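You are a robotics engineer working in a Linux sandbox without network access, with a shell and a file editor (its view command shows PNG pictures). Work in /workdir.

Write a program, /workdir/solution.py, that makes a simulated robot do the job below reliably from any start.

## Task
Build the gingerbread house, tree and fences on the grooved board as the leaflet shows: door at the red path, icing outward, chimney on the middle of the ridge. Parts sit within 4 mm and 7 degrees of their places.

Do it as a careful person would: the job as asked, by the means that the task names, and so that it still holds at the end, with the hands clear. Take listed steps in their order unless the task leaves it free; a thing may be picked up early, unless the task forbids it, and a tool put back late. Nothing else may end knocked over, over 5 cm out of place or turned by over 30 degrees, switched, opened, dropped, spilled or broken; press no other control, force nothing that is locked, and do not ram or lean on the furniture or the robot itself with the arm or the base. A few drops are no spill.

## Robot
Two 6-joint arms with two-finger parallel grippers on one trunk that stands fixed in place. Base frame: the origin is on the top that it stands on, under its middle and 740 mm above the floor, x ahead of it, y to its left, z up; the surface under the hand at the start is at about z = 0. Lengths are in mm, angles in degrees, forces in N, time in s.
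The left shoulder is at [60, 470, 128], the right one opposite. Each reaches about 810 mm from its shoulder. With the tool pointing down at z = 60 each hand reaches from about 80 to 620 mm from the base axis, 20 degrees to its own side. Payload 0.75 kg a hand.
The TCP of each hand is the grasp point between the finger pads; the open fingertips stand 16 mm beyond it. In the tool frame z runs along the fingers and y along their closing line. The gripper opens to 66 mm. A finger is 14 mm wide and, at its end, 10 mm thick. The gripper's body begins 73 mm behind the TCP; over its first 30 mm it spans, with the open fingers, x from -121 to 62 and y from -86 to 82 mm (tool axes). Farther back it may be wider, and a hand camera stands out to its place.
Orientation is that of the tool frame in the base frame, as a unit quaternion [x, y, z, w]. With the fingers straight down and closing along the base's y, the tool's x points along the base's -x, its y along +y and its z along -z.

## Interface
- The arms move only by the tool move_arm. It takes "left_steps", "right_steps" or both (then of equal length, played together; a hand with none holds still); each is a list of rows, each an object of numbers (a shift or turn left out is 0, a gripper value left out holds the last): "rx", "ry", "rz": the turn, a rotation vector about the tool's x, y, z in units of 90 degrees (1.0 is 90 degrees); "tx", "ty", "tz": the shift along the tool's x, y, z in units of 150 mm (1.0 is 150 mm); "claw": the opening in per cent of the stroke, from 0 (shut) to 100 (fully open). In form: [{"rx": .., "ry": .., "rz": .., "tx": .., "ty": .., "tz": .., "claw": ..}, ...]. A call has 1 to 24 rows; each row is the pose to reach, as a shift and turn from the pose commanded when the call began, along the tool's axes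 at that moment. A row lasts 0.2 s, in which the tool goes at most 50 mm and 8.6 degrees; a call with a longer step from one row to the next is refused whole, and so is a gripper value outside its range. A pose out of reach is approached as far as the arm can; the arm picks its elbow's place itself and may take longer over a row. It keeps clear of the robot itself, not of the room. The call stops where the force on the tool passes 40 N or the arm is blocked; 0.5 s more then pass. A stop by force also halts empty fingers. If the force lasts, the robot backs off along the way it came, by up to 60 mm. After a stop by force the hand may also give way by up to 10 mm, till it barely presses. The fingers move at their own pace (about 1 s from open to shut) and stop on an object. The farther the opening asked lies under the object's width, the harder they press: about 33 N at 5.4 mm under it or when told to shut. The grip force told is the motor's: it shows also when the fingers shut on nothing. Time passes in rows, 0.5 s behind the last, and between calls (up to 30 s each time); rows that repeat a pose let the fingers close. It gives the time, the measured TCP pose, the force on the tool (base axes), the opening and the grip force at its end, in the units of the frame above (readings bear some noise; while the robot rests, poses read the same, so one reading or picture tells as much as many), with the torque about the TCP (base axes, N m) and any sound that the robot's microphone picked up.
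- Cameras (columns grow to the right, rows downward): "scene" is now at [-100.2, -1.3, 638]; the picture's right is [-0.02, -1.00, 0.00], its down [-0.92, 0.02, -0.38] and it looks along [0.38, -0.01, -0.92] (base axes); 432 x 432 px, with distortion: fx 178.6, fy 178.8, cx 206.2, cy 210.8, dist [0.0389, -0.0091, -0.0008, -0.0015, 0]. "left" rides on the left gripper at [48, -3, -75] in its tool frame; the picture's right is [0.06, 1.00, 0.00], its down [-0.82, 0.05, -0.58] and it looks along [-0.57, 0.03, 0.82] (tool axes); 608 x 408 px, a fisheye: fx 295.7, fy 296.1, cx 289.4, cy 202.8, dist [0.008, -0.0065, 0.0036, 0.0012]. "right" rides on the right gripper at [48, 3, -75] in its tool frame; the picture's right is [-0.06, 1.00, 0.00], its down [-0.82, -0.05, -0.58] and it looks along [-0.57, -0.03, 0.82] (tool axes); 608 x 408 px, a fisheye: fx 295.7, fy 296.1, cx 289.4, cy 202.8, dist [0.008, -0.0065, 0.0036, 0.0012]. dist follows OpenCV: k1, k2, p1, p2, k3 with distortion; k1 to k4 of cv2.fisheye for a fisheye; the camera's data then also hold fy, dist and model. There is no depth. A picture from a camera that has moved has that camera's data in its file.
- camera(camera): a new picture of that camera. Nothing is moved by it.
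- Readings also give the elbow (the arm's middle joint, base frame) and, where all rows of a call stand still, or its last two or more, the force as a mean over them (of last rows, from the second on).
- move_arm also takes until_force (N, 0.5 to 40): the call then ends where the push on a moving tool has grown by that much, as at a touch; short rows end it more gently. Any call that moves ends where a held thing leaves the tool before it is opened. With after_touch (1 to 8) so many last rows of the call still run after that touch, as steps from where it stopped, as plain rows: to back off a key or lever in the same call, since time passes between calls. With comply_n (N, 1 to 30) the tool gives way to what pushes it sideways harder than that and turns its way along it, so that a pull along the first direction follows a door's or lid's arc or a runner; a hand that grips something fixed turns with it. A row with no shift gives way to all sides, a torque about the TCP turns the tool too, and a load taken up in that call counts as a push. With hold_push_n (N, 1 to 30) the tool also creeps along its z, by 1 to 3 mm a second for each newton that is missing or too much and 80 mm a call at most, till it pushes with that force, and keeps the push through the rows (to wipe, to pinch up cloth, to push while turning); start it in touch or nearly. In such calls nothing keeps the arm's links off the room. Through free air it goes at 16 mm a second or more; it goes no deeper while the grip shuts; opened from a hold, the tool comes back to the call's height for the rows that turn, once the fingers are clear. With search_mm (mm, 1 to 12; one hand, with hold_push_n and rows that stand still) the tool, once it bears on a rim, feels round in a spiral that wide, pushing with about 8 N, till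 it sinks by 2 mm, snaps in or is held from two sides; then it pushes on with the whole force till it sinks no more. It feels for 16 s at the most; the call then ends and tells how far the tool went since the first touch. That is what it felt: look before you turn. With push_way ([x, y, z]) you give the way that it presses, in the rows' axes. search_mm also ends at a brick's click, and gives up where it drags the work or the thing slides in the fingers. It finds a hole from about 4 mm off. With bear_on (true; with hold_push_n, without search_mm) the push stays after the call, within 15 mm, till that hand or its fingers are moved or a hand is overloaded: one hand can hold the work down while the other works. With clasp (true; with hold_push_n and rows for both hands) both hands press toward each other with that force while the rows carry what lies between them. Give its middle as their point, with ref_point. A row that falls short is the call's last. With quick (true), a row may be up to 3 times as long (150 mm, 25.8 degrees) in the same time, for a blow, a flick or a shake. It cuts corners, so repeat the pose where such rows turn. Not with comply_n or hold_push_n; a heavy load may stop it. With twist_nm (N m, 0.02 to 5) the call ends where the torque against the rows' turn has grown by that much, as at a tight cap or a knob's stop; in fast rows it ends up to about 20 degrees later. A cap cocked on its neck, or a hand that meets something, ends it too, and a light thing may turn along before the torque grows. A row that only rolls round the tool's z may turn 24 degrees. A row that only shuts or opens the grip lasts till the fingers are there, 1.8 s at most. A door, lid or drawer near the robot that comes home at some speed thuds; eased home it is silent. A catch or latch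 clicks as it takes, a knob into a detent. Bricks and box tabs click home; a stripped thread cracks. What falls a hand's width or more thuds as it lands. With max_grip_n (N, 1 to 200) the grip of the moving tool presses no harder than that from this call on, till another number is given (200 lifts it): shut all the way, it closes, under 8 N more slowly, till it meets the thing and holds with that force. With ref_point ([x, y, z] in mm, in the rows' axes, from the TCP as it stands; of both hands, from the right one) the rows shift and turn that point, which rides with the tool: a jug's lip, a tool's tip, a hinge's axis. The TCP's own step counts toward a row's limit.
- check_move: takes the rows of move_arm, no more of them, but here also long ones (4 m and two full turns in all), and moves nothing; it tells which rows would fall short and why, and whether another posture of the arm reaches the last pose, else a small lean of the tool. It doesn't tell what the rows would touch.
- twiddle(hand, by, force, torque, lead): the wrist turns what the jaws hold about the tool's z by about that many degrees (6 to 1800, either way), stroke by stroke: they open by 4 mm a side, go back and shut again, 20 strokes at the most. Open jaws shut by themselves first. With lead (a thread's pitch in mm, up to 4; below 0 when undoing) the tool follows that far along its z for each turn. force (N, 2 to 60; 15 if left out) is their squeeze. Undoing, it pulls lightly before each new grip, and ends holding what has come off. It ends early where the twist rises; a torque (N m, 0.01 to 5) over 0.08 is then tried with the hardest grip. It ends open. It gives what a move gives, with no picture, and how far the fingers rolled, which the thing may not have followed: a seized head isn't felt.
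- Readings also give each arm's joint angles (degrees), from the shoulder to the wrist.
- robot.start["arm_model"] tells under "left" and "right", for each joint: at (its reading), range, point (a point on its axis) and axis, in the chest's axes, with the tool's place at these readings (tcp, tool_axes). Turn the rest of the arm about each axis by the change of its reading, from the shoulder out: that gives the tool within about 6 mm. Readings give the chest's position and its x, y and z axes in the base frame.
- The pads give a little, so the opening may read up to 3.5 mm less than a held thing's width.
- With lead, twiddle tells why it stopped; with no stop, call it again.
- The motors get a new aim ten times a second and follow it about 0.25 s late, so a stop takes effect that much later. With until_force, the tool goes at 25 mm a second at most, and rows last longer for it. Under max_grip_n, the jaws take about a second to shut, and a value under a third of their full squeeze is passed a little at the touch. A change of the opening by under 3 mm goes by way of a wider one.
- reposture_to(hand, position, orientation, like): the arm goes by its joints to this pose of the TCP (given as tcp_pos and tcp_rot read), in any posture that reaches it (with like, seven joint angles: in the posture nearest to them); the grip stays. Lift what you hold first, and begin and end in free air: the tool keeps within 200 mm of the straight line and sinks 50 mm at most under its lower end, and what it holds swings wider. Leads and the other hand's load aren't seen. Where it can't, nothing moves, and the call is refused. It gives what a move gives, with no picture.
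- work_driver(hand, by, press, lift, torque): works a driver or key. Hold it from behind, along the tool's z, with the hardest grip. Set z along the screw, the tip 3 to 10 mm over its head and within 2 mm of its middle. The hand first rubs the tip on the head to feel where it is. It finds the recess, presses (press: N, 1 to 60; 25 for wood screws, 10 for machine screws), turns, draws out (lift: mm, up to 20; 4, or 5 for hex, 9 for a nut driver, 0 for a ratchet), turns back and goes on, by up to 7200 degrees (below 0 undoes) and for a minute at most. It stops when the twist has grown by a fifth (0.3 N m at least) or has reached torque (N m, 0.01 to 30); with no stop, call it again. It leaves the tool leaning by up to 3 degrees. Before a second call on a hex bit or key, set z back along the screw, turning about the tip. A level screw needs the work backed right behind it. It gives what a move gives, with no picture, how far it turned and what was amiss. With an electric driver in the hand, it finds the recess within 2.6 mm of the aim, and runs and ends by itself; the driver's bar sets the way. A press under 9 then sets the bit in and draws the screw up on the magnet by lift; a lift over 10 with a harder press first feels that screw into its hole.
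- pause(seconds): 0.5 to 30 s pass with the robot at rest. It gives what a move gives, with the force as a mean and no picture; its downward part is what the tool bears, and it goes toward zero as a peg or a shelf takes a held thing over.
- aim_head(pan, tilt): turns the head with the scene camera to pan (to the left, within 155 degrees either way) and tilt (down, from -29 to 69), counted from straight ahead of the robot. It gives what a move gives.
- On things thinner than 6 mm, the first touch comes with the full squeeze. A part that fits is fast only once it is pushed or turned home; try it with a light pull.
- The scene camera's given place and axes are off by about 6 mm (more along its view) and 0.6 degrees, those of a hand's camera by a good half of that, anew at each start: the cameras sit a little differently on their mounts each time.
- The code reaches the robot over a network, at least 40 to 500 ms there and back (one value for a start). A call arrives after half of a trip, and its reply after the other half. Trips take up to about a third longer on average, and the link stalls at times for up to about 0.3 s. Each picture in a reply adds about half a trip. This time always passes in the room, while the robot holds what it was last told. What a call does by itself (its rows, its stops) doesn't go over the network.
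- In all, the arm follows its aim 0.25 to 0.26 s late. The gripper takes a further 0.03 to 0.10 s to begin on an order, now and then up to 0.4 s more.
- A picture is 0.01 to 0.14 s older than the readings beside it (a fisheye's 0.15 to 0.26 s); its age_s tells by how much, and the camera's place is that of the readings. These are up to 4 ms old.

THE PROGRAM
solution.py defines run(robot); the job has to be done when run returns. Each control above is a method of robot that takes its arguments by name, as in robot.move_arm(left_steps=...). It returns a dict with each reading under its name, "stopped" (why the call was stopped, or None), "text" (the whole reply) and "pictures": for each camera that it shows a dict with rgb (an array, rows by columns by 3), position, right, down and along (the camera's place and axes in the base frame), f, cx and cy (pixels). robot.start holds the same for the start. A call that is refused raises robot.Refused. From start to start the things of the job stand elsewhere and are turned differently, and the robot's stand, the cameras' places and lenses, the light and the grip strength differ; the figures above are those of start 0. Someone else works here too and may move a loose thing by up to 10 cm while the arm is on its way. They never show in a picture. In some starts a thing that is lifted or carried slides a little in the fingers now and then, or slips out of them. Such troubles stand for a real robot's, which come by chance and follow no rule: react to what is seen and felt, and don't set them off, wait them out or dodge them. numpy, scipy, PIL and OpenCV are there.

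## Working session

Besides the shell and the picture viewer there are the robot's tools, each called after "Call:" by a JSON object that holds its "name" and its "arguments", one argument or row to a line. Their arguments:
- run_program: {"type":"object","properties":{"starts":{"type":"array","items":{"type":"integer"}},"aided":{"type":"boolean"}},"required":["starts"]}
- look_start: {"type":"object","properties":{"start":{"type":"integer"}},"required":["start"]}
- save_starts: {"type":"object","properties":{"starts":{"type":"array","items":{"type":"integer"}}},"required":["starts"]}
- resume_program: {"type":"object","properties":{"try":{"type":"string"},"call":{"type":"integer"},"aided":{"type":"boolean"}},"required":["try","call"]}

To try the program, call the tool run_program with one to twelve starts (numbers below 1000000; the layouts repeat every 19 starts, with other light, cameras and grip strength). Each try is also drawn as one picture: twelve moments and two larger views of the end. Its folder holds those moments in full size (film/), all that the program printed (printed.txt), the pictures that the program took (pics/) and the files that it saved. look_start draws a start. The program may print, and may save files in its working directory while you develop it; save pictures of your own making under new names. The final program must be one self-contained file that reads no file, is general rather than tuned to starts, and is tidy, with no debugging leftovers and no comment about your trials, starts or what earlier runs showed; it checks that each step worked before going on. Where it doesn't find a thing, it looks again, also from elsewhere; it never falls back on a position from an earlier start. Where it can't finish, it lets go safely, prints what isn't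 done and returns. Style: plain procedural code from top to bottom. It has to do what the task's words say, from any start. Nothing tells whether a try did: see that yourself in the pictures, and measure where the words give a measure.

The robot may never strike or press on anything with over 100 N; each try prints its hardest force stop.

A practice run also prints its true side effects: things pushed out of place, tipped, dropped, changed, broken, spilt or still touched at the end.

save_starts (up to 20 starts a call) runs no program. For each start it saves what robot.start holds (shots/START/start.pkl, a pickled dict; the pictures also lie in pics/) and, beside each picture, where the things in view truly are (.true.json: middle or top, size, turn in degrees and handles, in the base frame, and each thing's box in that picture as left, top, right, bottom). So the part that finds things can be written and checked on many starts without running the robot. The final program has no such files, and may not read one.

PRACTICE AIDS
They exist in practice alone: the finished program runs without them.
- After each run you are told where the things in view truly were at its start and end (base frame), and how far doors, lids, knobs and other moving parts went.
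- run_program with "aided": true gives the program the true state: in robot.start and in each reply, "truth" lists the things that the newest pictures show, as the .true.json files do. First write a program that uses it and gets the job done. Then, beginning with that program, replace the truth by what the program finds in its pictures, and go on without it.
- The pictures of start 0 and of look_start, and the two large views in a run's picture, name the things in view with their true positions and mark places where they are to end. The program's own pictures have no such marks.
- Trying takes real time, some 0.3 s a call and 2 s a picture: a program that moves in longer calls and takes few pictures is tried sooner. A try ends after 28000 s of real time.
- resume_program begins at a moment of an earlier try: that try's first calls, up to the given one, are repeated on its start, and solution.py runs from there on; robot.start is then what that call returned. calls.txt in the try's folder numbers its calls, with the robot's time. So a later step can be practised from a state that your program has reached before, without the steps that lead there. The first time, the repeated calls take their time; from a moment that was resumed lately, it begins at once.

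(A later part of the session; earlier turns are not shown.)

```bash
cd /workdir && wc -l src/*.py && cat src/a_math.py src/b_models.py
```

```text
  118 src/a_math.py
  207 src/b_models.py
  334 src/c_vision.py
  107 src/d_arms.py
  162 src/e_motion.py
  386 src/f_planning.py
   54 src/g_kit.py
  215 src/h_looking.py
  493 src/i_job.py
 2076 total
"""Builds the gingerbread house, the tree and the fences on the grooved board.

Every thing is a small prism model whose pose is fitted to the edges in the hand cameras' pictures. The board
also serves to calibrate the soft arms. One hand carries a part while the other watches it go in.
Lengths are in mm, angles in degrees; poses are 4 x 4 matrices.
"""
import collections
import contextlib
import functools
import itertools

import cv2
import numpy as np
from scipy.ndimage import map_coordinates
from scipy.optimize import least_squares
from scipy.sparse.csgraph import dijkstra
from scipy.spatial.transform import Rotation


class Trouble(Exception):
    """A step did not work."""


class Unseen(Trouble):
    """A thing was not seen where it was sought."""


# ---------------------------------------------------------------- poses and cameras


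def pose(p=(0, 0, 0), R=np.eye(3)):
    T = np.eye(4)
    T[:3, :3], T[:3, 3] = R, p
    return T


def twist(v):
    """The pose of a shift v[:3] and a rotation vector v[3:]."""
    return pose(v[:3], cv2.Rodrigues(np.radians(np.array(v[3:], float)))[0])


def untwist(T):
    return np.r_[T[:3, 3], Rotation.from_matrix(T[:3, :3]).as_rotvec(degrees=True)]


def shift(x=0.0, y=0.0, z=0.0):
    return pose((x, y, z))


def turn(x=0.0, y=0.0, z=0.0):
    return twist((0, 0, 0, x, y, z))


def inv(T):
    return pose(-T[:3, :3].T @ T[:3, 3], T[:3, :3].T)


def apply(T, points):
    return np.asarray(points, float) @ T[:3, :3].T + T[:3, 3]


def unit(v):
    return v / (np.linalg.norm(v, axis=-1, keepdims=True) + 1e-12)


def length(v):
    return np.linalg.norm(v, axis=-1)


def cross(a, b):
    return a[..., [1, 2, 0]] * b[..., [2, 0, 1]] - a[..., [2, 0, 1]] * b[..., [1, 2, 0]]


def gap(A, B):
    """Distance and angle between two poses."""
    v = untwist(inv(A) @ B)
    return np.linalg.norm(v[:3]), np.linalg.norm(v[3:])


def heading(T):
    return np.degrees(np.arctan2(T[1, 0], T[0, 0]))


def frame(p, columns):
    u, _, v = np.linalg.svd(np.array(columns, float).T)
    return pose(p, u @ v)


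def camera_pose(pic):
    return frame(pic["position"], (pic["right"], pic["down"], pic["along"]))


def project(pic, X):
    """Pixels of points given in the camera's frame."""
    k = pic["dist"]
    if pic["model"] == "fisheye":
        r = np.hypot(X[..., 0], X[..., 1]) + 1e-9
        t = np.minimum(np.arctan2(r, X[..., 2]), 1.5)
        s = t * (1 + t ** 2 * (k[0] + t ** 2 * (k[1] + t ** 2 * (k[2] + t ** 2 * k[3])))) / r
        x, y = X[..., 0] * s, X[..., 1] * s
    else:
        x0, y0 = (np.clip(X[..., i] / np.maximum(X[..., 2], 1), -1.6, 1.6) for i in (0, 1))
        r2 = x0 ** 2 + y0 ** 2
        s = 1 + r2 * (k[0] + r2 * (k[1] + r2 * k[4]))
        x = x0 * s + 2 * k[2] * x0 * y0 + k[3] * (r2 + 2 * x0 ** 2)
        y = y0 * s + 2 * k[3] * x0 * y0 + k[2] * (r2 + 2 * y0 ** 2)
    return np.stack([pic["f"] * x + pic["cx"], pic["fy"] * y + pic["cy"]], -1)


def pixel_rays(pic, uv):
    """Unit rays through pixels, in the camera's frame."""
    x, y, k = (uv[..., 0] - pic["cx"]) / pic["f"], (uv[..., 1] - pic["cy"]) / pic["fy"], pic["dist"]
    terms = k if pic["model"] == "fisheye" else (k[0], k[1], k[4], 0)
    t = d = np.hypot(x, y) + 1e-9
    for _ in range(4):
        t = d / (1 + t ** 2 * (terms[0] + t ** 2 * (terms[1] + t ** 2 * (terms[2] + t ** 2 * terms[3]))))
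    t = t if pic["model"] == "fisheye" else np.arctan(t)
    return np.stack([np.sin(t) * x / d, np.sin(t) * y / d, np.cos(t)], -1)
# ---------------------------------------------------------------- models
# A plate's frame has its origin in the middle of the lower edge, z up and the icing toward -y.

KINDS = ("ginger", "green", "wood", "cloth", "icing", "red", "white", "groove", "chamfer", "iced", "plain")
THICK = 7.0
UPRIGHT = turn(x=90)
GROOVES = ((-40, -20, 72.7), (-40, 70, 72.7), (-100, -76, 25.7), (20, -76, 25.7), (93, 35, 12.7))
GROOVE_HALF, CHAMFER = 3.85, 2.0
SLOPE = 51.3
HALF_OUTLINES = {
    "gable": [(70.5, 0), (72, 1.5), (72, 68.7), (69, 70.7), (60.4, 63.5), (46.1, 81.3), (46.1, 41.7), (37.9, 41.7),
              (37.9, 83.5), (35.9, 85.3), (35.9, 94.1), (0, 138.9)],
    "wall": [(38.9, 0), (40.9, 2), (40.9, 28), (49.1, 28), (49.1, 2), (51.1, 0), (62.5, 0), (62.5, 55.8)],
    "roof": [(62, 0), (62, 92.8)],
    "fence": [(23.5, 0), (25, 1.5), (25, 14), (34, 14), (34, 42), (27, 48.8), (20, 42), (20, 35.8), (16, 35.8),
              (16, 42), (9, 48.8), (2, 42), (2, 35.8)],
    "lower": [(10.5, 0), (12, 1.5), (12, 22), (32, 22), (17, 46), (26, 46), (12, 70.2), (6.1, 70.2), (4.1, 68.2),
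              (4.1, 45)],
    "upper": [(4.1, 30.7), (4.1, 2), (6.1, 0), (12, 0), (12, 8), (32, 8), (17, 32), (26, 32), (12, 56.2), (18, 56.2),
              (0, 86)],
    "chimney": [(0, 22), (17.4, 0), (18, 0), (18, 48.7)],
}
DOOR = [(-13.5, 15.3), (13.5, 15.3)] + [(13.5 * np.cos(a), 43.5 + 13.5 * np.sin(a)) for a in np.linspace(0, np.pi, 9)]
PAGE = shift(y=-97) @ turn(x=63.2)  # the leaflet's printed side, and the middles of the dark pictures on it
PICTURES = np.array([(-60, 235), (38, 235), (138, 233), (-152, 120), (-58, 143), (38, 143), (132, 140), (-107, 62), (83, 60)])
KNOB_AT, KNOB_RADIUS, KNOB_HEIGHT = 46.5, 9.0, 18.0


def mirrored(half):
    return list(half) + [(-x, z) for x, z in half[::-1] if x]


def rectangle(x0, x1, y0, y1):
    return [(x0, y0), (x1, y0), (x1, y1), (x0, y1)]


def circle(radius, y=0.0):
    return [(radius * np.cos(a), y + radius * np.sin(a)) for a in np.arange(12) * np.pi / 6]


def prism(outline, z0, z1, colour, at=np.eye(4), hole=None, tracked=True):
    """An anticlockwise outline in the x-y plane of the frame `at`, drawn out from z0 to z1."""
    loops = [np.array(outline, float)] + ([np.array(hole, float)[::-1]] if hole else [])
    a, b = np.vstack(loops), np.vstack([np.roll(loop, -1, 0) for loop in loops])
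    return dict(loops=loops, a=a, b=b, low=np.r_[a.min(0), z0], high=np.r_[a.max(0), z1], at=at, colour=colour,
                tracked=tracked)


def edge_samples(a, b, face, side, kind, spacing):
    """Rows of point, direction, the normals of the two faces that meet there, and the kind of edge."""
    a, b = np.array(a, float), np.array(b, float)
    span, way = length(b - a) - 2, unit(b - a)
    count = max(1, int(span / spacing)) * (span > 1.5)
    return [np.r_[a + way * (1 + (i + 0.5) * span / count), way, face, side, KINDS.index(kind)] for i in range(count)]


def prism_edges(pr, spacing):
    rows, z0, z1 = [], pr["low"][2], pr["high"][2]
    for loop in pr["loops"]:
        ways = unit(np.roll(loop, -1, 0) - loop)
        normals = np.c_[ways[:, 1], -ways[:, 0], np.zeros(len(loop))]
        for i, (a, b) in enumerate(zip(loop, np.roll(loop, -1, 0))):
            rows += edge_samples((*a, z1), (*b, z1), (0, 0, 1), normals[i], pr["colour"], spacing)
            rows += edge_samples((*a, z0), (*b, z0), (0, 0, -1), normals[i], pr["colour"], spacing)
            if np.cross(normals[i - 1], normals[i])[2] > 0:
                rows += edge_samples((*a, z0), (*a, z1), normals[i - 1], normals[i], pr["colour"], spacing)
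    rows = np.array(rows)
    rows[:, :3] = apply(pr["at"], rows[:, :3])
    for i in (3, 6, 9):
        rows[:, i:i + 3] = rows[:, i:i + 3] @ pr["at"][:3, :3].T
    return rows


def inside_outline(pr, xy):
    a, b, x, y = pr["a"], pr["b"], xy[:, :1], xy[:, 1:2]
    spans = (a[:, 1] > y) != (b[:, 1] > y)
    cut = a[:, 0] + (y - a[:, 1]) * (b[:, 0] - a[:, 0]) / (b[:, 1] - a[:, 1] + 1e-12)
    return (spans & (x < cut)).sum(1) % 2 == 1


def surface_points(pr, spacing):
    rim = np.vstack([np.linspace(a, b, int(length(b - a) / spacing) + 1, endpoint=False)
                     for a, b in zip(pr["a"], pr["b"])])
    x, y, z = (np.linspace(a, b, int((b - a) / spacing / 2) + 2) for a, b in zip(pr["low"], pr["high"]))
    face = np.array(list(itertools.product(x, y)))
    layers = [(rim, level) for level in z] + [(face[inside_outline(pr, face)], level) for level in z[[0, -1]]]
    return apply(pr["at"], np.vstack([np.c_[xy, np.full(len(xy), level)] for xy, level in layers]))


def model(prisms, spacing=2.5, marks=(), paint=(), trim=()):
    """A thing's prisms, the samples of its edges that are sought in pictures, and points on its surface.

    Paint only gives a colour, and trim only hides what lies behind it.
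    """
    edges = [prism_edges(pr, spacing) for pr in prisms if pr["tracked"]] + ([np.array(marks)] if marks else [])
    points = np.vstack([surface_points(pr, 1.6 * spacing) for pr in prisms])
    return dict(prisms=[*prisms, *trim], paint=list(paint), edges=np.vstack(edges), points=points,
                box=np.array([points.min(0), points.max(0)]))


def plate(name, colour="ginger", hole=None, extra=(), trim=()):
    slab = prism(mirrored(HALF_OUTLINES[name]), -THICK / 2, THICK / 2, colour, UPRIGHT, hole)
    return model([slab, *extra], trim=trim)


def board_model():
    marks, up = [], np.array([0, 0, 1.0])

    def ring(corners, z, kind):
        for a, b in zip(corners, corners[1:] + corners[:1]):
            out = unit(np.array([b[1] - a[1], a[0] - b[0], 0.0]))
            sloped = unit(up - out)
            face, side = {"red": (up, out), "chamfer": (up, sloped), "groove": (sloped, -out)}[kind]
            marks.extend(edge_samples((*a, z), (*b, z), face, side, kind, 4))

    path = rectangle(-55, -25, -99, -27)
    ring(path, 0.2, "red")
    for x, y, half in GROOVES:
        ring(rectangle(x - half, x + half, y - GROOVE_HALF, y + GROOVE_HALF), -CHAMFER, "groove")
        w, h = half + CHAMFER, GROOVE_HALF + CHAMFER
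        ring(rectangle(x - w, x + w, y - h, y + h), 0, "chamfer")
    return model([prism(rectangle(-140, 140, -100, 100), -20, 0, "white")], 4, marks, [prism(path, 0, 0.2, "red")])


def make_models():
    knob = prism(circle(KNOB_RADIUS, KNOB_AT), THICK / 2, THICK / 2 + KNOB_HEIGHT, "red", UPRIGHT, tracked=False)
    stack = prism(mirrored(HALF_OUTLINES["chimney"]), -10.8, 10.8, "ginger", UPRIGHT)
    lattice = prism(rectangle(-57, 57, 5, 87), THICK / 2, THICK / 2 + 2.3, "iced", UPRIGHT)
    cap = prism(rectangle(-19, 19, -11.8, 11.8), 49.2, 52.6, "icing")
    return {
        "board": board_model(),
        "wall rack": model([prism(rectangle(-85, 85, -105, 105), -18, 0, "wood")], 4),
        "roof rack": model([prism(rectangle(-100, 100, -105, 105), -18, 0, "wood")], 4),
        "door gable": plate("gable", hole=DOOR), "window gable": plate("gable", hole=circle(11.5, 50)),
        "wall": plate("wall"), "roof": plate("roof", extra=[knob], trim=[lattice]), "fence": plate("fence"),
        "lower tree": plate("lower", "green"), "upper tree": plate("upper", "green"),
        "chimney": model([stack, cap], 2),
        "leaflet": model([prism([(-97, 0), (97, 0), (37, 265)], -210, 210, "plain", turn(z=90) @ UPRIGHT)], 7,
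                         paint=[prism(circle(42), 0, 4, "iced", PAGE @ shift(*spot)) for spot in PICTURES]),
        "heap": model([prism(circle(100), 0, 60, "cloth"), prism(circle(60), 60, 135, "cloth")], 9),
    }


MODELS = make_models()


def cast(pr, T, eye, rays):
    """How far each ray from `eye` goes to a prism of a thing at T (inf where it misses)."""
    back = inv(T @ pr["at"])
    o, d = apply(back, eye), rays @ back[:3, :3].T + 1e-9
    t0, t1 = (pr["low"] - o) / d, (pr["high"] - o) / d
    near, far = np.minimum(t0, t1), np.maximum(t0, t1)
    result = np.full(len(rays), np.inf)
    m = np.flatnonzero(np.maximum(near.max(1), 0) < far.min(1))
    if len(m):
        d, enter, leave = d[m], near[m, 2], far[m, 2]
        on_cap = inside_outline(pr, o[:2] + d[:, :2] * enter[:, None]) & (enter > 0)
        e, w = pr["b"] - pr["a"], pr["a"] - o[:2]
        det = d[:, :1] * e[:, 1] - d[:, 1:2] * e[:, 0] + 1e-12
        t = (w[:, 0] * e[:, 1] - w[:, 1] * e[:, 0]) / det
        s = (w[:, 0] * d[:, 1:2] - w[:, 1] * d[:, :1]) / det
        t[(s < 0) | (s > 1) | (t < np.maximum(enter, 0)[:, None]) | (t > leave[:, None])] = np.inf
        result[m] = np.where(on_cap, enter, t.min(1))
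    return result


def first_hits(things, eye, rays, painted=False):
    """Depth and colour index of what each ray meets first, among (model, pose) pairs."""
    depth, colour = np.full(len(rays), np.inf), np.full(len(rays), -1)
    for shape, T in things:
        for pr in shape["prisms"] + shape["paint"] * painted:
            t = cast(pr, T, eye, rays)
            colour[t < depth] = KINDS.index(pr["colour"])
            depth = np.minimum(depth, t)
    return depth, colour


# A finger's half width and thickness along the tool's z, and the boxes of the hand's body, in the tool's frame.
FINGER_Z = np.array([-73, -62, -50, -40, -30, -20, -10, 0, 8, 16.0])
FINGER_WIDE = np.array([20, 27, 28, 24, 20.3, 16.5, 13.8, 11, 8.8, 6.5])
FINGER_THICK = np.array([27, 27, 27, 26, 23.5, 20, 16, 12, 10, 8.0])
BODY = np.array([((-22, -86, -103), (22, 86, -73)), ((-36, -38, -215), (34, 38, -78)),
                 ((-121, -23, -147), (-36, 23, -87)), ((34, -12, -90), (62, 12, -61))], float)


def corners(box):
    return np.array(list(itertools.product(*np.transpose(box))))


def finger_boxes(opening):
    """Both fingers as stacks of eight-cornered slices, in the tool's frame."""
    return [np.array([(sx * FINGER_WIDE[k], side * (opening / 2 + out * FINGER_THICK[k]), FINGER_Z[k])
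                      for k in (i, i + 1) for sx in (-1, 1) for out in (0, 1)])
            for side in (-1, 1) for i in range(len(FINGER_Z) - 1)]


def box_distance(box, P):
    return length(np.maximum(np.maximum(box[0] - P, P - box[1]), 0))


def hand_distance(P, opening):
    """How far points, given in the tool's frame, lie from the fingers and the body of the hand."""
    x, y, z = abs(P[:, 0]), abs(P[:, 1]) - opening / 2, P[:, 2]
    outside = np.c_[0.95 * (x - np.interp(z, FINGER_Z, FINGER_WIDE)),
                    np.maximum(-y, 0.95 * (y - np.interp(z, FINGER_Z, FINGER_THICK))),
                    np.maximum(z - FINGER_Z[-1], FINGER_Z[0] - z)]
    return np.min([length(np.maximum(outside, 0))] + [box_distance(box, P) for box in BODY], 0)
```

```bash
cd /workdir && cat src/c_vision.py
```

```text
# ---------------------------------------------------------------- fitting models to pictures

FAR = 1e4
DARK = np.log(32)  # an edge whose inner side is darker need not show
GAMMA = 2.2  # a lens blurs the light itself, not the pixels' values


def ramp(x, low, high):
    return np.clip((x - low) / (high - low), 0, 1)


def colour_ratios(rgb):
    logs = np.log(cv2.GaussianBlur(rgb, (0, 0), 0.6) + 6)
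    return logs[..., 0] - logs[..., 1], logs[..., 1] - logs[..., 2]


def colour_cast(pic):
    """The tint of a camera, taken from the bright and nearly grey pixels."""
    rgb = pic["rgb"].astype(np.float32)
    a, b = colour_ratios(rgb)
    grey = (rgb.mean(2) > np.percentile(rgb.mean(2), 75)) & (abs(a) < 0.25) & (abs(b) < 0.25)
    return np.median(a[grey]), np.median(b[grey])


def lens_range(pic):
    """How far each pixel sees: nowhere in the dark corners of a fisheye's picture."""
    v, u = np.ogrid[:len(pic["rgb"]), :len(pic["rgb"][0])]
    dark = (np.hypot(u - pic["cx"], v - pic["cy"]) > 1.1 * pic["f"]) & (pic["model"] == "fisheye")
    return np.where(dark, 0, FAR).astype(np.float32)


def make_view(pic, tint):
    """A picture with, for each colour of the models, a map of how well each pixel fits it."""
    rgb = pic["rgb"].astype(np.float32)
    a, b = colour_ratios(rgb)
    a, b = a - tint[0], b - tint[1]
    value = rgb.mean(2)
    warm, off = 0.64 * a + 0.77 * b, 0.77 * a - 0.64 * b
    brown = ramp(-abs(off + 0.03), -0.28, -0.18) * ramp(value, 14, 22)
    grey = ramp(-np.hypot(a, b), -0.26, -0.16)
    maps = dict(ginger=brown * ramp(warm, 0.55, 0.67), wood=brown * ramp(warm, 0.17, 0.3) * ramp(-warm, -0.67, -0.55),
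                green=ramp(-a, 0.25, 0.42) * ramp(b + 0.45 * a, 0.07, 0.16) * ramp(value, 14, 22),
                red=ramp(off, 0.28, 0.45) * ramp(a, 0.4, 0.55), grey=grey, light=np.log(value + 6))
    return dict(pic=pic, rgb=rgb, maps=maps, range=lens_range(pic))


def hide_boxes(view, boxes, to_camera, margin):
    """Cuts the pixels' range short where parts of an arm stand in the way."""
    cover = np.full_like(view["range"], FAR)
    clouds = [apply(to_camera, ((box[:, None] + box[None]) / 2).reshape(-1, 3)) for box in boxes]
    for X in sorted(clouds, key=lambda X: -length(X).min()):
        if X[:, 2].max() > 0:
            outline = cv2.convexHull(project(view["pic"], X[X[:, 2] > 0]).round().astype(np.int32))
            cv2.fillConvexPoly(cover, outline, max(length(X).min() - 6, 0))
    brush = cv2.getStructuringElement(cv2.MORPH_ELLIPSE, (2 * margin + 1,) * 2)
    view["range"] = np.minimum(view["range"], cv2.erode(cover, brush))


def in_sight(view, uv, distance, border=6):
    rows, columns = view["range"].shape
    u, v = uv[..., 0].round().astype(int), uv[..., 1].round().astype(int)
    within = (u >= border) & (u < columns - border) & (v >= border) & (v < rows - border)
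    return within & (view["range"][v.clip(0, rows - 1), u.clip(0, columns - 1)] > distance)


def lookup(image, uv):
    return cv2.remap(image, uv[..., 0].astype(np.float32), uv[..., 1].astype(np.float32), cv2.INTER_LINEAR,
                     borderMode=cv2.BORDER_REPLICATE)


def visible_edges(view, camera, shape, T, things):
    """The edge samples of one thing that should show in a view, with their pixels and outward normals."""
    pic, edges, to_camera = view["pic"], shape["edges"], inv(camera) @ T
    sight = unit(inv(to_camera)[:3, 3] - edges[:, :3])
    face, side, kind = (sight * edges[:, 6:9]).sum(1), (sight * edges[:, 9:12]).sum(1), edges[:, 12].astype(int)
    flat = kind >= KINDS.index("red")
    top_rim = (kind == KINDS.index("white")) & (edges[:, 8] > 0.9) & ((side < 0) | (side > 0.2))
    marks = flat & (kind != KINDS.index("white"))
    chosen = np.where(flat, (face > 0.15) & (top_rim | marks), face * side < 0)
    edges, kind, flat = edges[chosen], kind[chosen], flat[chosen]
    X = apply(to_camera, edges[:, :3])
    uv = project(pic, X)
    way = project(pic, apply(to_camera, edges[:, :3] + edges[:, 3:6])) - uv
    normal = unit(way[:, ::-1] * (1, -1))
    outward = edges[:, 9:12] + edges[:, 6:9] * ~flat[:, None]
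    outward[flat, 2] = 0
    normal *= np.sign(((project(pic, apply(to_camera, edges[:, :3] + 0.2 * outward)) - uv) * normal).sum(1))[:, None]
    ok = (X[:, 2] > 10) & in_sight(view, uv, length(X)) & (length(way) * length(X) > 90)
    edges, kind, flat, X, uv, normal = (v[ok] for v in (edges, kind, flat, X, uv, normal))
    probes = np.vstack([pixel_rays(pic, uv + normal * s) for s in (-2.5, -0.7, 1, 3.5)]) @ camera[:3, :3].T
    depth, colour = (v.reshape(4, -1) for v in first_hits(things, camera[:3, 3], probes))
    distance = length(X)
    bare = (colour[:2] == KINDS.index("white")).all(0) & np.isin(colour[2:], (-1, KINDS.index("white"))).all(0)
    beyond = np.where(colour[2:] == KINDS.index("iced"), KINDS.index("ginger"), colour[2:])
    alone = (colour[:2] == kind).all(0) & (beyond != kind).all(0) & (depth[1:] > distance - 10).all(0)
    ok = np.where(flat, bare | ((kind == KINDS.index("white")) & (colour[:2] == kind).all(0)
                                & (depth[2:] > distance).all(0)), alone)
    return dict(P=edges[ok, :3], kind=kind[ok], uv=uv[ok], normal=normal[ok], distance=distance[ok])


def find_edges(view, seen, reach):
    """Searches along each sample's normal; gives the offsets in pixels, NaN where no such edge is near."""
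    steps = np.arange(-reach - 3, reach + 3.1, 0.5)
    uv = seen["uv"][:, None] + seen["normal"][:, None] * steps[:, None]
    maps, kind = view["maps"], seen["kind"]
    score = np.zeros((len(uv), len(steps) - 12))
    for k in np.unique(kind):
        m, name = kind == k, KINDS[k]
        if name in maps:
            fit = lookup(maps[name], uv[m])
            score[m] = (fit[:, 1:-11] + fit[:, 4:-8] - fit[:, 8:-4] - fit[:, 11:-1]) / 2
        else:
            light, grey = lookup(maps["light"], uv[m]), lookup(maps["grey"], uv[m])
            drop = light[:, 4:-8] - light[:, 8:-4]
            bright = ramp(light, 4.3, 4.6)
            if name == "white":  # the rim of the board's top, not that of the dimmer side under it
                bright *= ramp(light - np.maximum.accumulate(light, 1), -0.22, -0.1)
            if name in ("white", "icing"):
                score[m] = np.minimum(drop, 0.5) * 5 * grey[:, 1:-11] * bright[:, 2:-10]
            elif name == "groove" or reach < 2:
                score[m] = drop * 3 * grey[:, 1:-11] * grey[:, 11:-1]
    clear = in_sight(view, uv, seen["distance"][:, None], 2)
    score *= clear[:, 1:-11] & clear[:, 11:-1]
    best = (score * (1 - 0.4 * (steps[6:-6] / reach) ** 2)).argmax(1)
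    found = score[np.arange(len(uv)), best] > 0.45
    fine = np.arange(-2.5, 2.6, 0.25)
    uv = seen["uv"][:, None] + seen["normal"][:, None] * (steps[best + 6][:, None] + fine)[..., None]
    colours = np.stack([map_coordinates(view["rgb"][..., c], [uv[..., 1], uv[..., 0]], order=1) for c in range(3)], -1)
    contrast = colours[:, 0] - colours[:, -1]
    colours **= np.where(kind == KINDS.index("groove"), 1, GAMMA)[:, None, None]
    profile = (colours * unit(colours[:, :1] - colours[:, -1:])).sum(2)
    slope = profile[:, :-4] - profile[:, 4:]
    weight = np.maximum(slope - 0.6 * slope.max(1, keepdims=True), 0)
    offset = steps[best + 6] + (weight * fine[2:-2]).sum(1) / (weight.sum(1) + 1e-9)
    found &= (np.linalg.norm(contrast, axis=1) > 10) & (abs(offset) < reach + 0.3)
    return np.where(found, offset, np.nan)


def node(T, parent=None, shape=None, sigma=None):
    """A pose relative to its parent; sigma tells how far it may be off along and about its own axes."""
    return dict(T=T, parent=parent, shape=shape, sigma=sigma)


def placed_at(nodes, name):
    n = nodes[name]
    return n["T"] if n["parent"] is None else placed_at(nodes, n["parent"]) @ n["T"]


def lineage(nodes, name):
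    return [] if name is None else [name] + lineage(nodes, nodes[name]["parent"])


def solids(nodes):
    return [(n["shape"], placed_at(nodes, name)) for name, n in nodes.items() if n["shape"]]


def link_slopes(nodes, free, points, ways, name, other):
    """How far points of one node move along `ways`, against another node, when the free poses change."""
    J = np.zeros((len(points), 6 * len(free)))
    for sign, start in ((1, name), (-1, other)):
        for link in set(lineage(nodes, start)) & set(free):
            T, i = placed_at(nodes, link), 6 * free.index(link)
            J[:, i:i + 6] += sign * np.c_[ways @ T[:3, :3], np.radians(cross(points - T[:3, 3], ways) @ T[:3, :3])]
    return J


def edge_slopes(nodes, free, view, camera, name, seen):
    """Pixels of edge samples, and how far they move along their normals when the free poses change."""
    C, points = placed_at(nodes, camera), apply(placed_at(nodes, name), seen["P"])
    X = apply(inv(C), points)
    uv = project(view["pic"], X)
    ways = np.stack([((project(view["pic"], X + 0.05 * e) - uv) * seen["normal"]).sum(1) for e in np.eye(3)], 1)
    return uv, link_slopes(nodes, free, points, ways @ C[:3, :3].T / 0.05, name, camera)


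def loose_links(nodes, names):
    """The nodes that may move under the named ones, and the weights of their present poses."""
    free = sorted({link for name in names for link in lineage(nodes, name) if nodes[link]["sigma"] is not None})
    return free, np.concatenate([1 / np.array(nodes[name]["sigma"], float) ** 2 for name in free])


def fit(given, views, tracked, reaches):
    """A copy of the nodes, moved till the tracked things' edges lie on those in the views ({camera node: view}).

    Each tracked node is also told how many of its samples should show and how many do.
    """
    nodes = {name: dict(n) for name, n in given.items()}
    free, stiffness = loose_links(nodes, [*tracked, *views])
    for reach in reaches:
        things, matches = solids(nodes), []
        for name in tracked:
            nodes[name].update(shown=0, matched=0)
            for camera, view in views.items():
                seen = visible_edges(view, placed_at(nodes, camera), nodes[name]["shape"], placed_at(nodes, name), things)
                if len(seen["P"]):
                    offset = find_edges(view, seen, reach)
                    lit = lookup(view["maps"]["light"], (seen["uv"] - 1.5 * seen["normal"])[None])[0] > DARK
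                    faint = (seen["kind"] == KINDS.index("icing")) | ~lit
                    nodes[name]["shown"] += ((seen["kind"] != KINDS.index("chamfer")) & ~(faint & np.isnan(offset))).sum()
                    seen["target"] = seen["uv"] + seen["normal"] * offset[:, None]
                    seen = {key: value[np.isfinite(offset)] for key, value in seen.items()}
                    matches.append((view, camera, name, seen))
        for scale in np.geomspace(reach, max(0.5, reach / 5), 4):
            data = np.zeros((len(stiffness),) * 2)
            pull = -stiffness * np.concatenate([untwist(inv(given[name]["T"]) @ nodes[name]["T"]) for name in free])
            for view, camera, name, seen in matches:
                uv, J = edge_slopes(nodes, free, view, camera, name, seen)
                seen["miss"] = ((seen["target"] - uv) * seen["normal"]).sum(1)
                weight = 1 / (1 + (seen["miss"] / scale) ** 2) ** 2 / max(1, scale) ** 2
                data += (J * weight[:, None]).T @ J
                pull += J.T @ (weight * seen["miss"])
            for name, step in zip(free, np.linalg.solve(data + np.diag(stiffness), pull).reshape(-1, 6)):
                nodes[name]["T"] = nodes[name]["T"] @ twist(step)
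    for _, _, name, seen in matches:
        nodes[name]["matched"] += ((abs(seen["miss"]) < 1) & (seen["kind"] != KINDS.index("chamfer"))).sum()
    for i, name in enumerate(free):
        nodes[name]["information"] = data[6 * i:6 * i + 6, 6 * i:6 * i + 6]
    return nodes


def foreseen_error(nodes, view, camera, tracked, other):
    """By how many mm the first tracked thing's place against another node would be in doubt after such a view."""
    free, stiffness = loose_links(nodes, [*tracked, camera])
    data, things, count = np.diag(stiffness), solids(nodes), []
    for name in tracked:
        seen = visible_edges(view, placed_at(nodes, camera), nodes[name]["shape"], placed_at(nodes, name), things)
        J = edge_slopes(nodes, free, view, camera, name, seen)[1]
        data += J.T @ J
        count.append(len(J))
    points = np.repeat(apply(placed_at(nodes, tracked[0]), corners(nodes[tracked[0]]["shape"]["box"])), 3, 0)
    J = link_slopes(nodes, free, points, np.tile(np.eye(3), (8, 1)), tracked[0], other)
    return np.sqrt(np.trace(J @ np.linalg.solve(data, J.T)) / 8) + 15 / (count[0] + 1)


# ---------------------------------------------------------------- searching for things by their colours

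TABLE = np.array([(40, -600, -1), (720, 600, 300)], float)


def table_points(eye, rays, z=0.0):
    return eye + rays * ((z - eye[2]) / np.minimum(rays[:, 2], -1e-3))[:, None]


def hunt_leaflet(view, camera):
    """The pose at which the leaflet's pictures lie on dark spots with blank paper beside them, and how well they do."""
    light = cv2.GaussianBlur(view["maps"]["light"], (0, 0), 1.5)
    points = apply(PAGE, np.insert(PICTURES[:, None] + [(0, 0), (-52, 8), (52, 8)], 2, 0, 2))

    def best_of(*ranges):
        tries = np.array(list(itertools.product(*ranges)))
        X = np.einsum("nij,pkj->npki", Rotation.from_euler("z", tries[:, 2:], degrees=True).as_matrix(), points)
        uv = project(view["pic"], apply(inv(camera), X + (tries * (1, 1, 0))[:, None, None]))
        shade = map_coordinates(light, [uv[..., 1], uv[..., 0]], order=0)
        contrast = shade[..., 1:].min(2) - shade[..., 0]
        scores = np.where(in_sight(view, uv, FAR / 2).all(2), np.minimum(contrast, 0.15 + 0.1 * contrast), 0).mean(1)
        return tries[scores.argmax()], scores.max()

    rough = best_of(range(300, 760, 12), range(-600, 600, 12), range(-135, -40, 6))[0]
    (x, y, angle), score = best_of(*(middle + np.arange(-5, 6) * step for middle, step in zip(rough, (2, 2, 1))))
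    return shift(x, y) @ turn(z=angle), score


def colour_evidence(view, camera, things, height):
    """For each pixel: its ray, how well it fits each colour, and the depth and fit of what is known to be there."""
    eye, size, fits = camera[:3, 3], view["range"].shape, {k: image.ravel() for k, image in view["maps"].items()}
    uv = np.stack(np.meshgrid(*map(np.arange, size[::-1])), -1).reshape(-1, 2)
    rays = pixel_rays(view["pic"], uv) @ camera[:3, :3].T
    depth, colour = first_hits(things, eye, rays, True)
    usable = (box_distance(TABLE, table_points(eye, rays, 2 * height)) == 0) | (colour >= 0)
    usable &= (view["range"].ravel() == FAR) & (fits["light"] > 3)
    grey, bright = fits["grey"], ramp(fits["light"] - np.percentile(fits["light"][usable & (colour < 0)], 40), 0.15, 0.3)
    fits.update(cloth=(1 - grey) * (1 - np.max([fits[k] for k in ("ginger", "green", "wood", "red")], 0)),
                ginger=np.maximum(fits["ginger"], 0.6 * fits["wood"]), wood=np.maximum(fits["wood"], 0.7 * fits["ginger"]),
                white=grey * bright, icing=grey * bright, plain=grey * (1 - bright) + 0.2 * (1 - grey))
    fits["iced"] = np.maximum(fits["ginger"], fits["icing"])
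    fits = np.array([fits.get(k, fits["plain"]) for k in KINDS]) * usable
    return dict(uv=uv, rays=rays, eye=eye, fits=fits, depth=depth, known=fits[colour, np.arange(len(uv))])


def blobs(view, evidence, kind, height):
    """Middles, at that height, and areas of the patches of a colour that no known thing explains; largest first."""
    places = table_points(evidence["eye"], evidence["rays"], height)
    mask = (evidence["fits"][KINDS.index(kind)] - evidence["known"] > 0.45) & (box_distance(TABLE, places) == 0)
    mask &= length(places - evidence["eye"]) < evidence["depth"] + 40
    mask = cv2.morphologyEx(mask.reshape(view["range"].shape).astype(np.uint8), cv2.MORPH_OPEN, np.ones((2, 2)))
    count, labels = cv2.connectedComponents(cv2.dilate(mask, np.ones((5, 5))))
    labels, area = (labels * mask).ravel(), (length(places - evidence["eye"]) / view["pic"]["f"]) ** 2
    if view["pic"]["model"] != "fisheye":
        area *= np.cos(np.arctan(length(evidence["uv"] - (view["pic"]["cx"], view["pic"]["cy"])) / view["pic"]["f"])) ** 3
    sizes = np.bincount(labels, area, count)
    return [(np.average(places[labels == i], 0, area[labels == i]), sizes[i]) for i in np.argsort(-sizes) if i]


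def hunt(view, camera, pieces, stances, kind, known):
    """Likely poses of a group of (model, pose) pieces on the table, best first, by drawing it over the picture.

    Tried are all turns of each stance, about each unexplained patch of the group's colour `kind`.
    """
    points = np.vstack([apply(T @ pr["at"], corners((pr["low"], pr["high"]))) for shape, T in pieces
                        for pr in shape["prisms"] + shape["paint"] if pr["colour"] == kind])
    middle = (points.min(0) + points.max(0)) / 2
    radius = max(length(apply(T, shape["points"]) - middle).max() for shape, T in pieces)
    least = 0.03 * np.prod(np.sort(np.ptp(points, axis=0))[1:])
    height, eye, found = apply(stances[0], middle)[2], camera[:3, 3], []
    evidence = colour_evidence(view, camera, known, height)
    for place, area in blobs(view, evidence, kind, height)[:4]:
        near = np.flatnonzero(length(cross(evidence["rays"], place - eye)) < 1.25 * radius + 15)
        near = near[(evidence["uv"][near] % max(1, int((len(near) / 1800) ** 0.5)) == 0).all(1)]

        def pose_of(stance, guess):
            return shift(*guess[:2]) @ turn(z=guess[2]) @ shift(*-apply(stance, middle)[:2]) @ stance

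        def gain(stance, guess):
            T = pose_of(stance, guess)
            depth, colour = first_hits([(shape, T @ at) for shape, at in pieces], eye, evidence["rays"][near], True)
            front = depth < evidence["depth"][near]
            weights = np.where(np.isin(colour, (KINDS.index("red"), KINDS.index("green"))), 3, 1) * front
            return (weights * (evidence["fits"][colour, near] - evidence["known"][near])).mean()

        for stance in stances if area > least else ():
            x, y, _ = table_points(eye, unit(place - eye)[None], apply(stance, middle)[2])[0]
            guesses = [np.array([x, y, angle]) for angle in range(0, 360, 15)]
            for guess in sorted(guesses, key=lambda g: -gain(stance, g))[:3]:
                best, step = gain(stance, guess), np.array([radius / 5, radius / 5, 8])
                while step[2] > 0.9:
                    tries = guess + np.vstack([np.diag(step), -np.diag(step)])
                    gains = [gain(stance, g) for g in tries]
                    if max(gains) > best:
                        best, guess = max(gains), tries[np.argmax(gains)]
                    else:
                        step /= 2
                found.append((best, pose_of(stance, guess)))
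    found.sort(key=lambda pair: -pair[0])
    return [(score, T) for i, (score, T) in enumerate(found) if all(max(gap(T, U)) > 8 for _, U in found[:i])]
```

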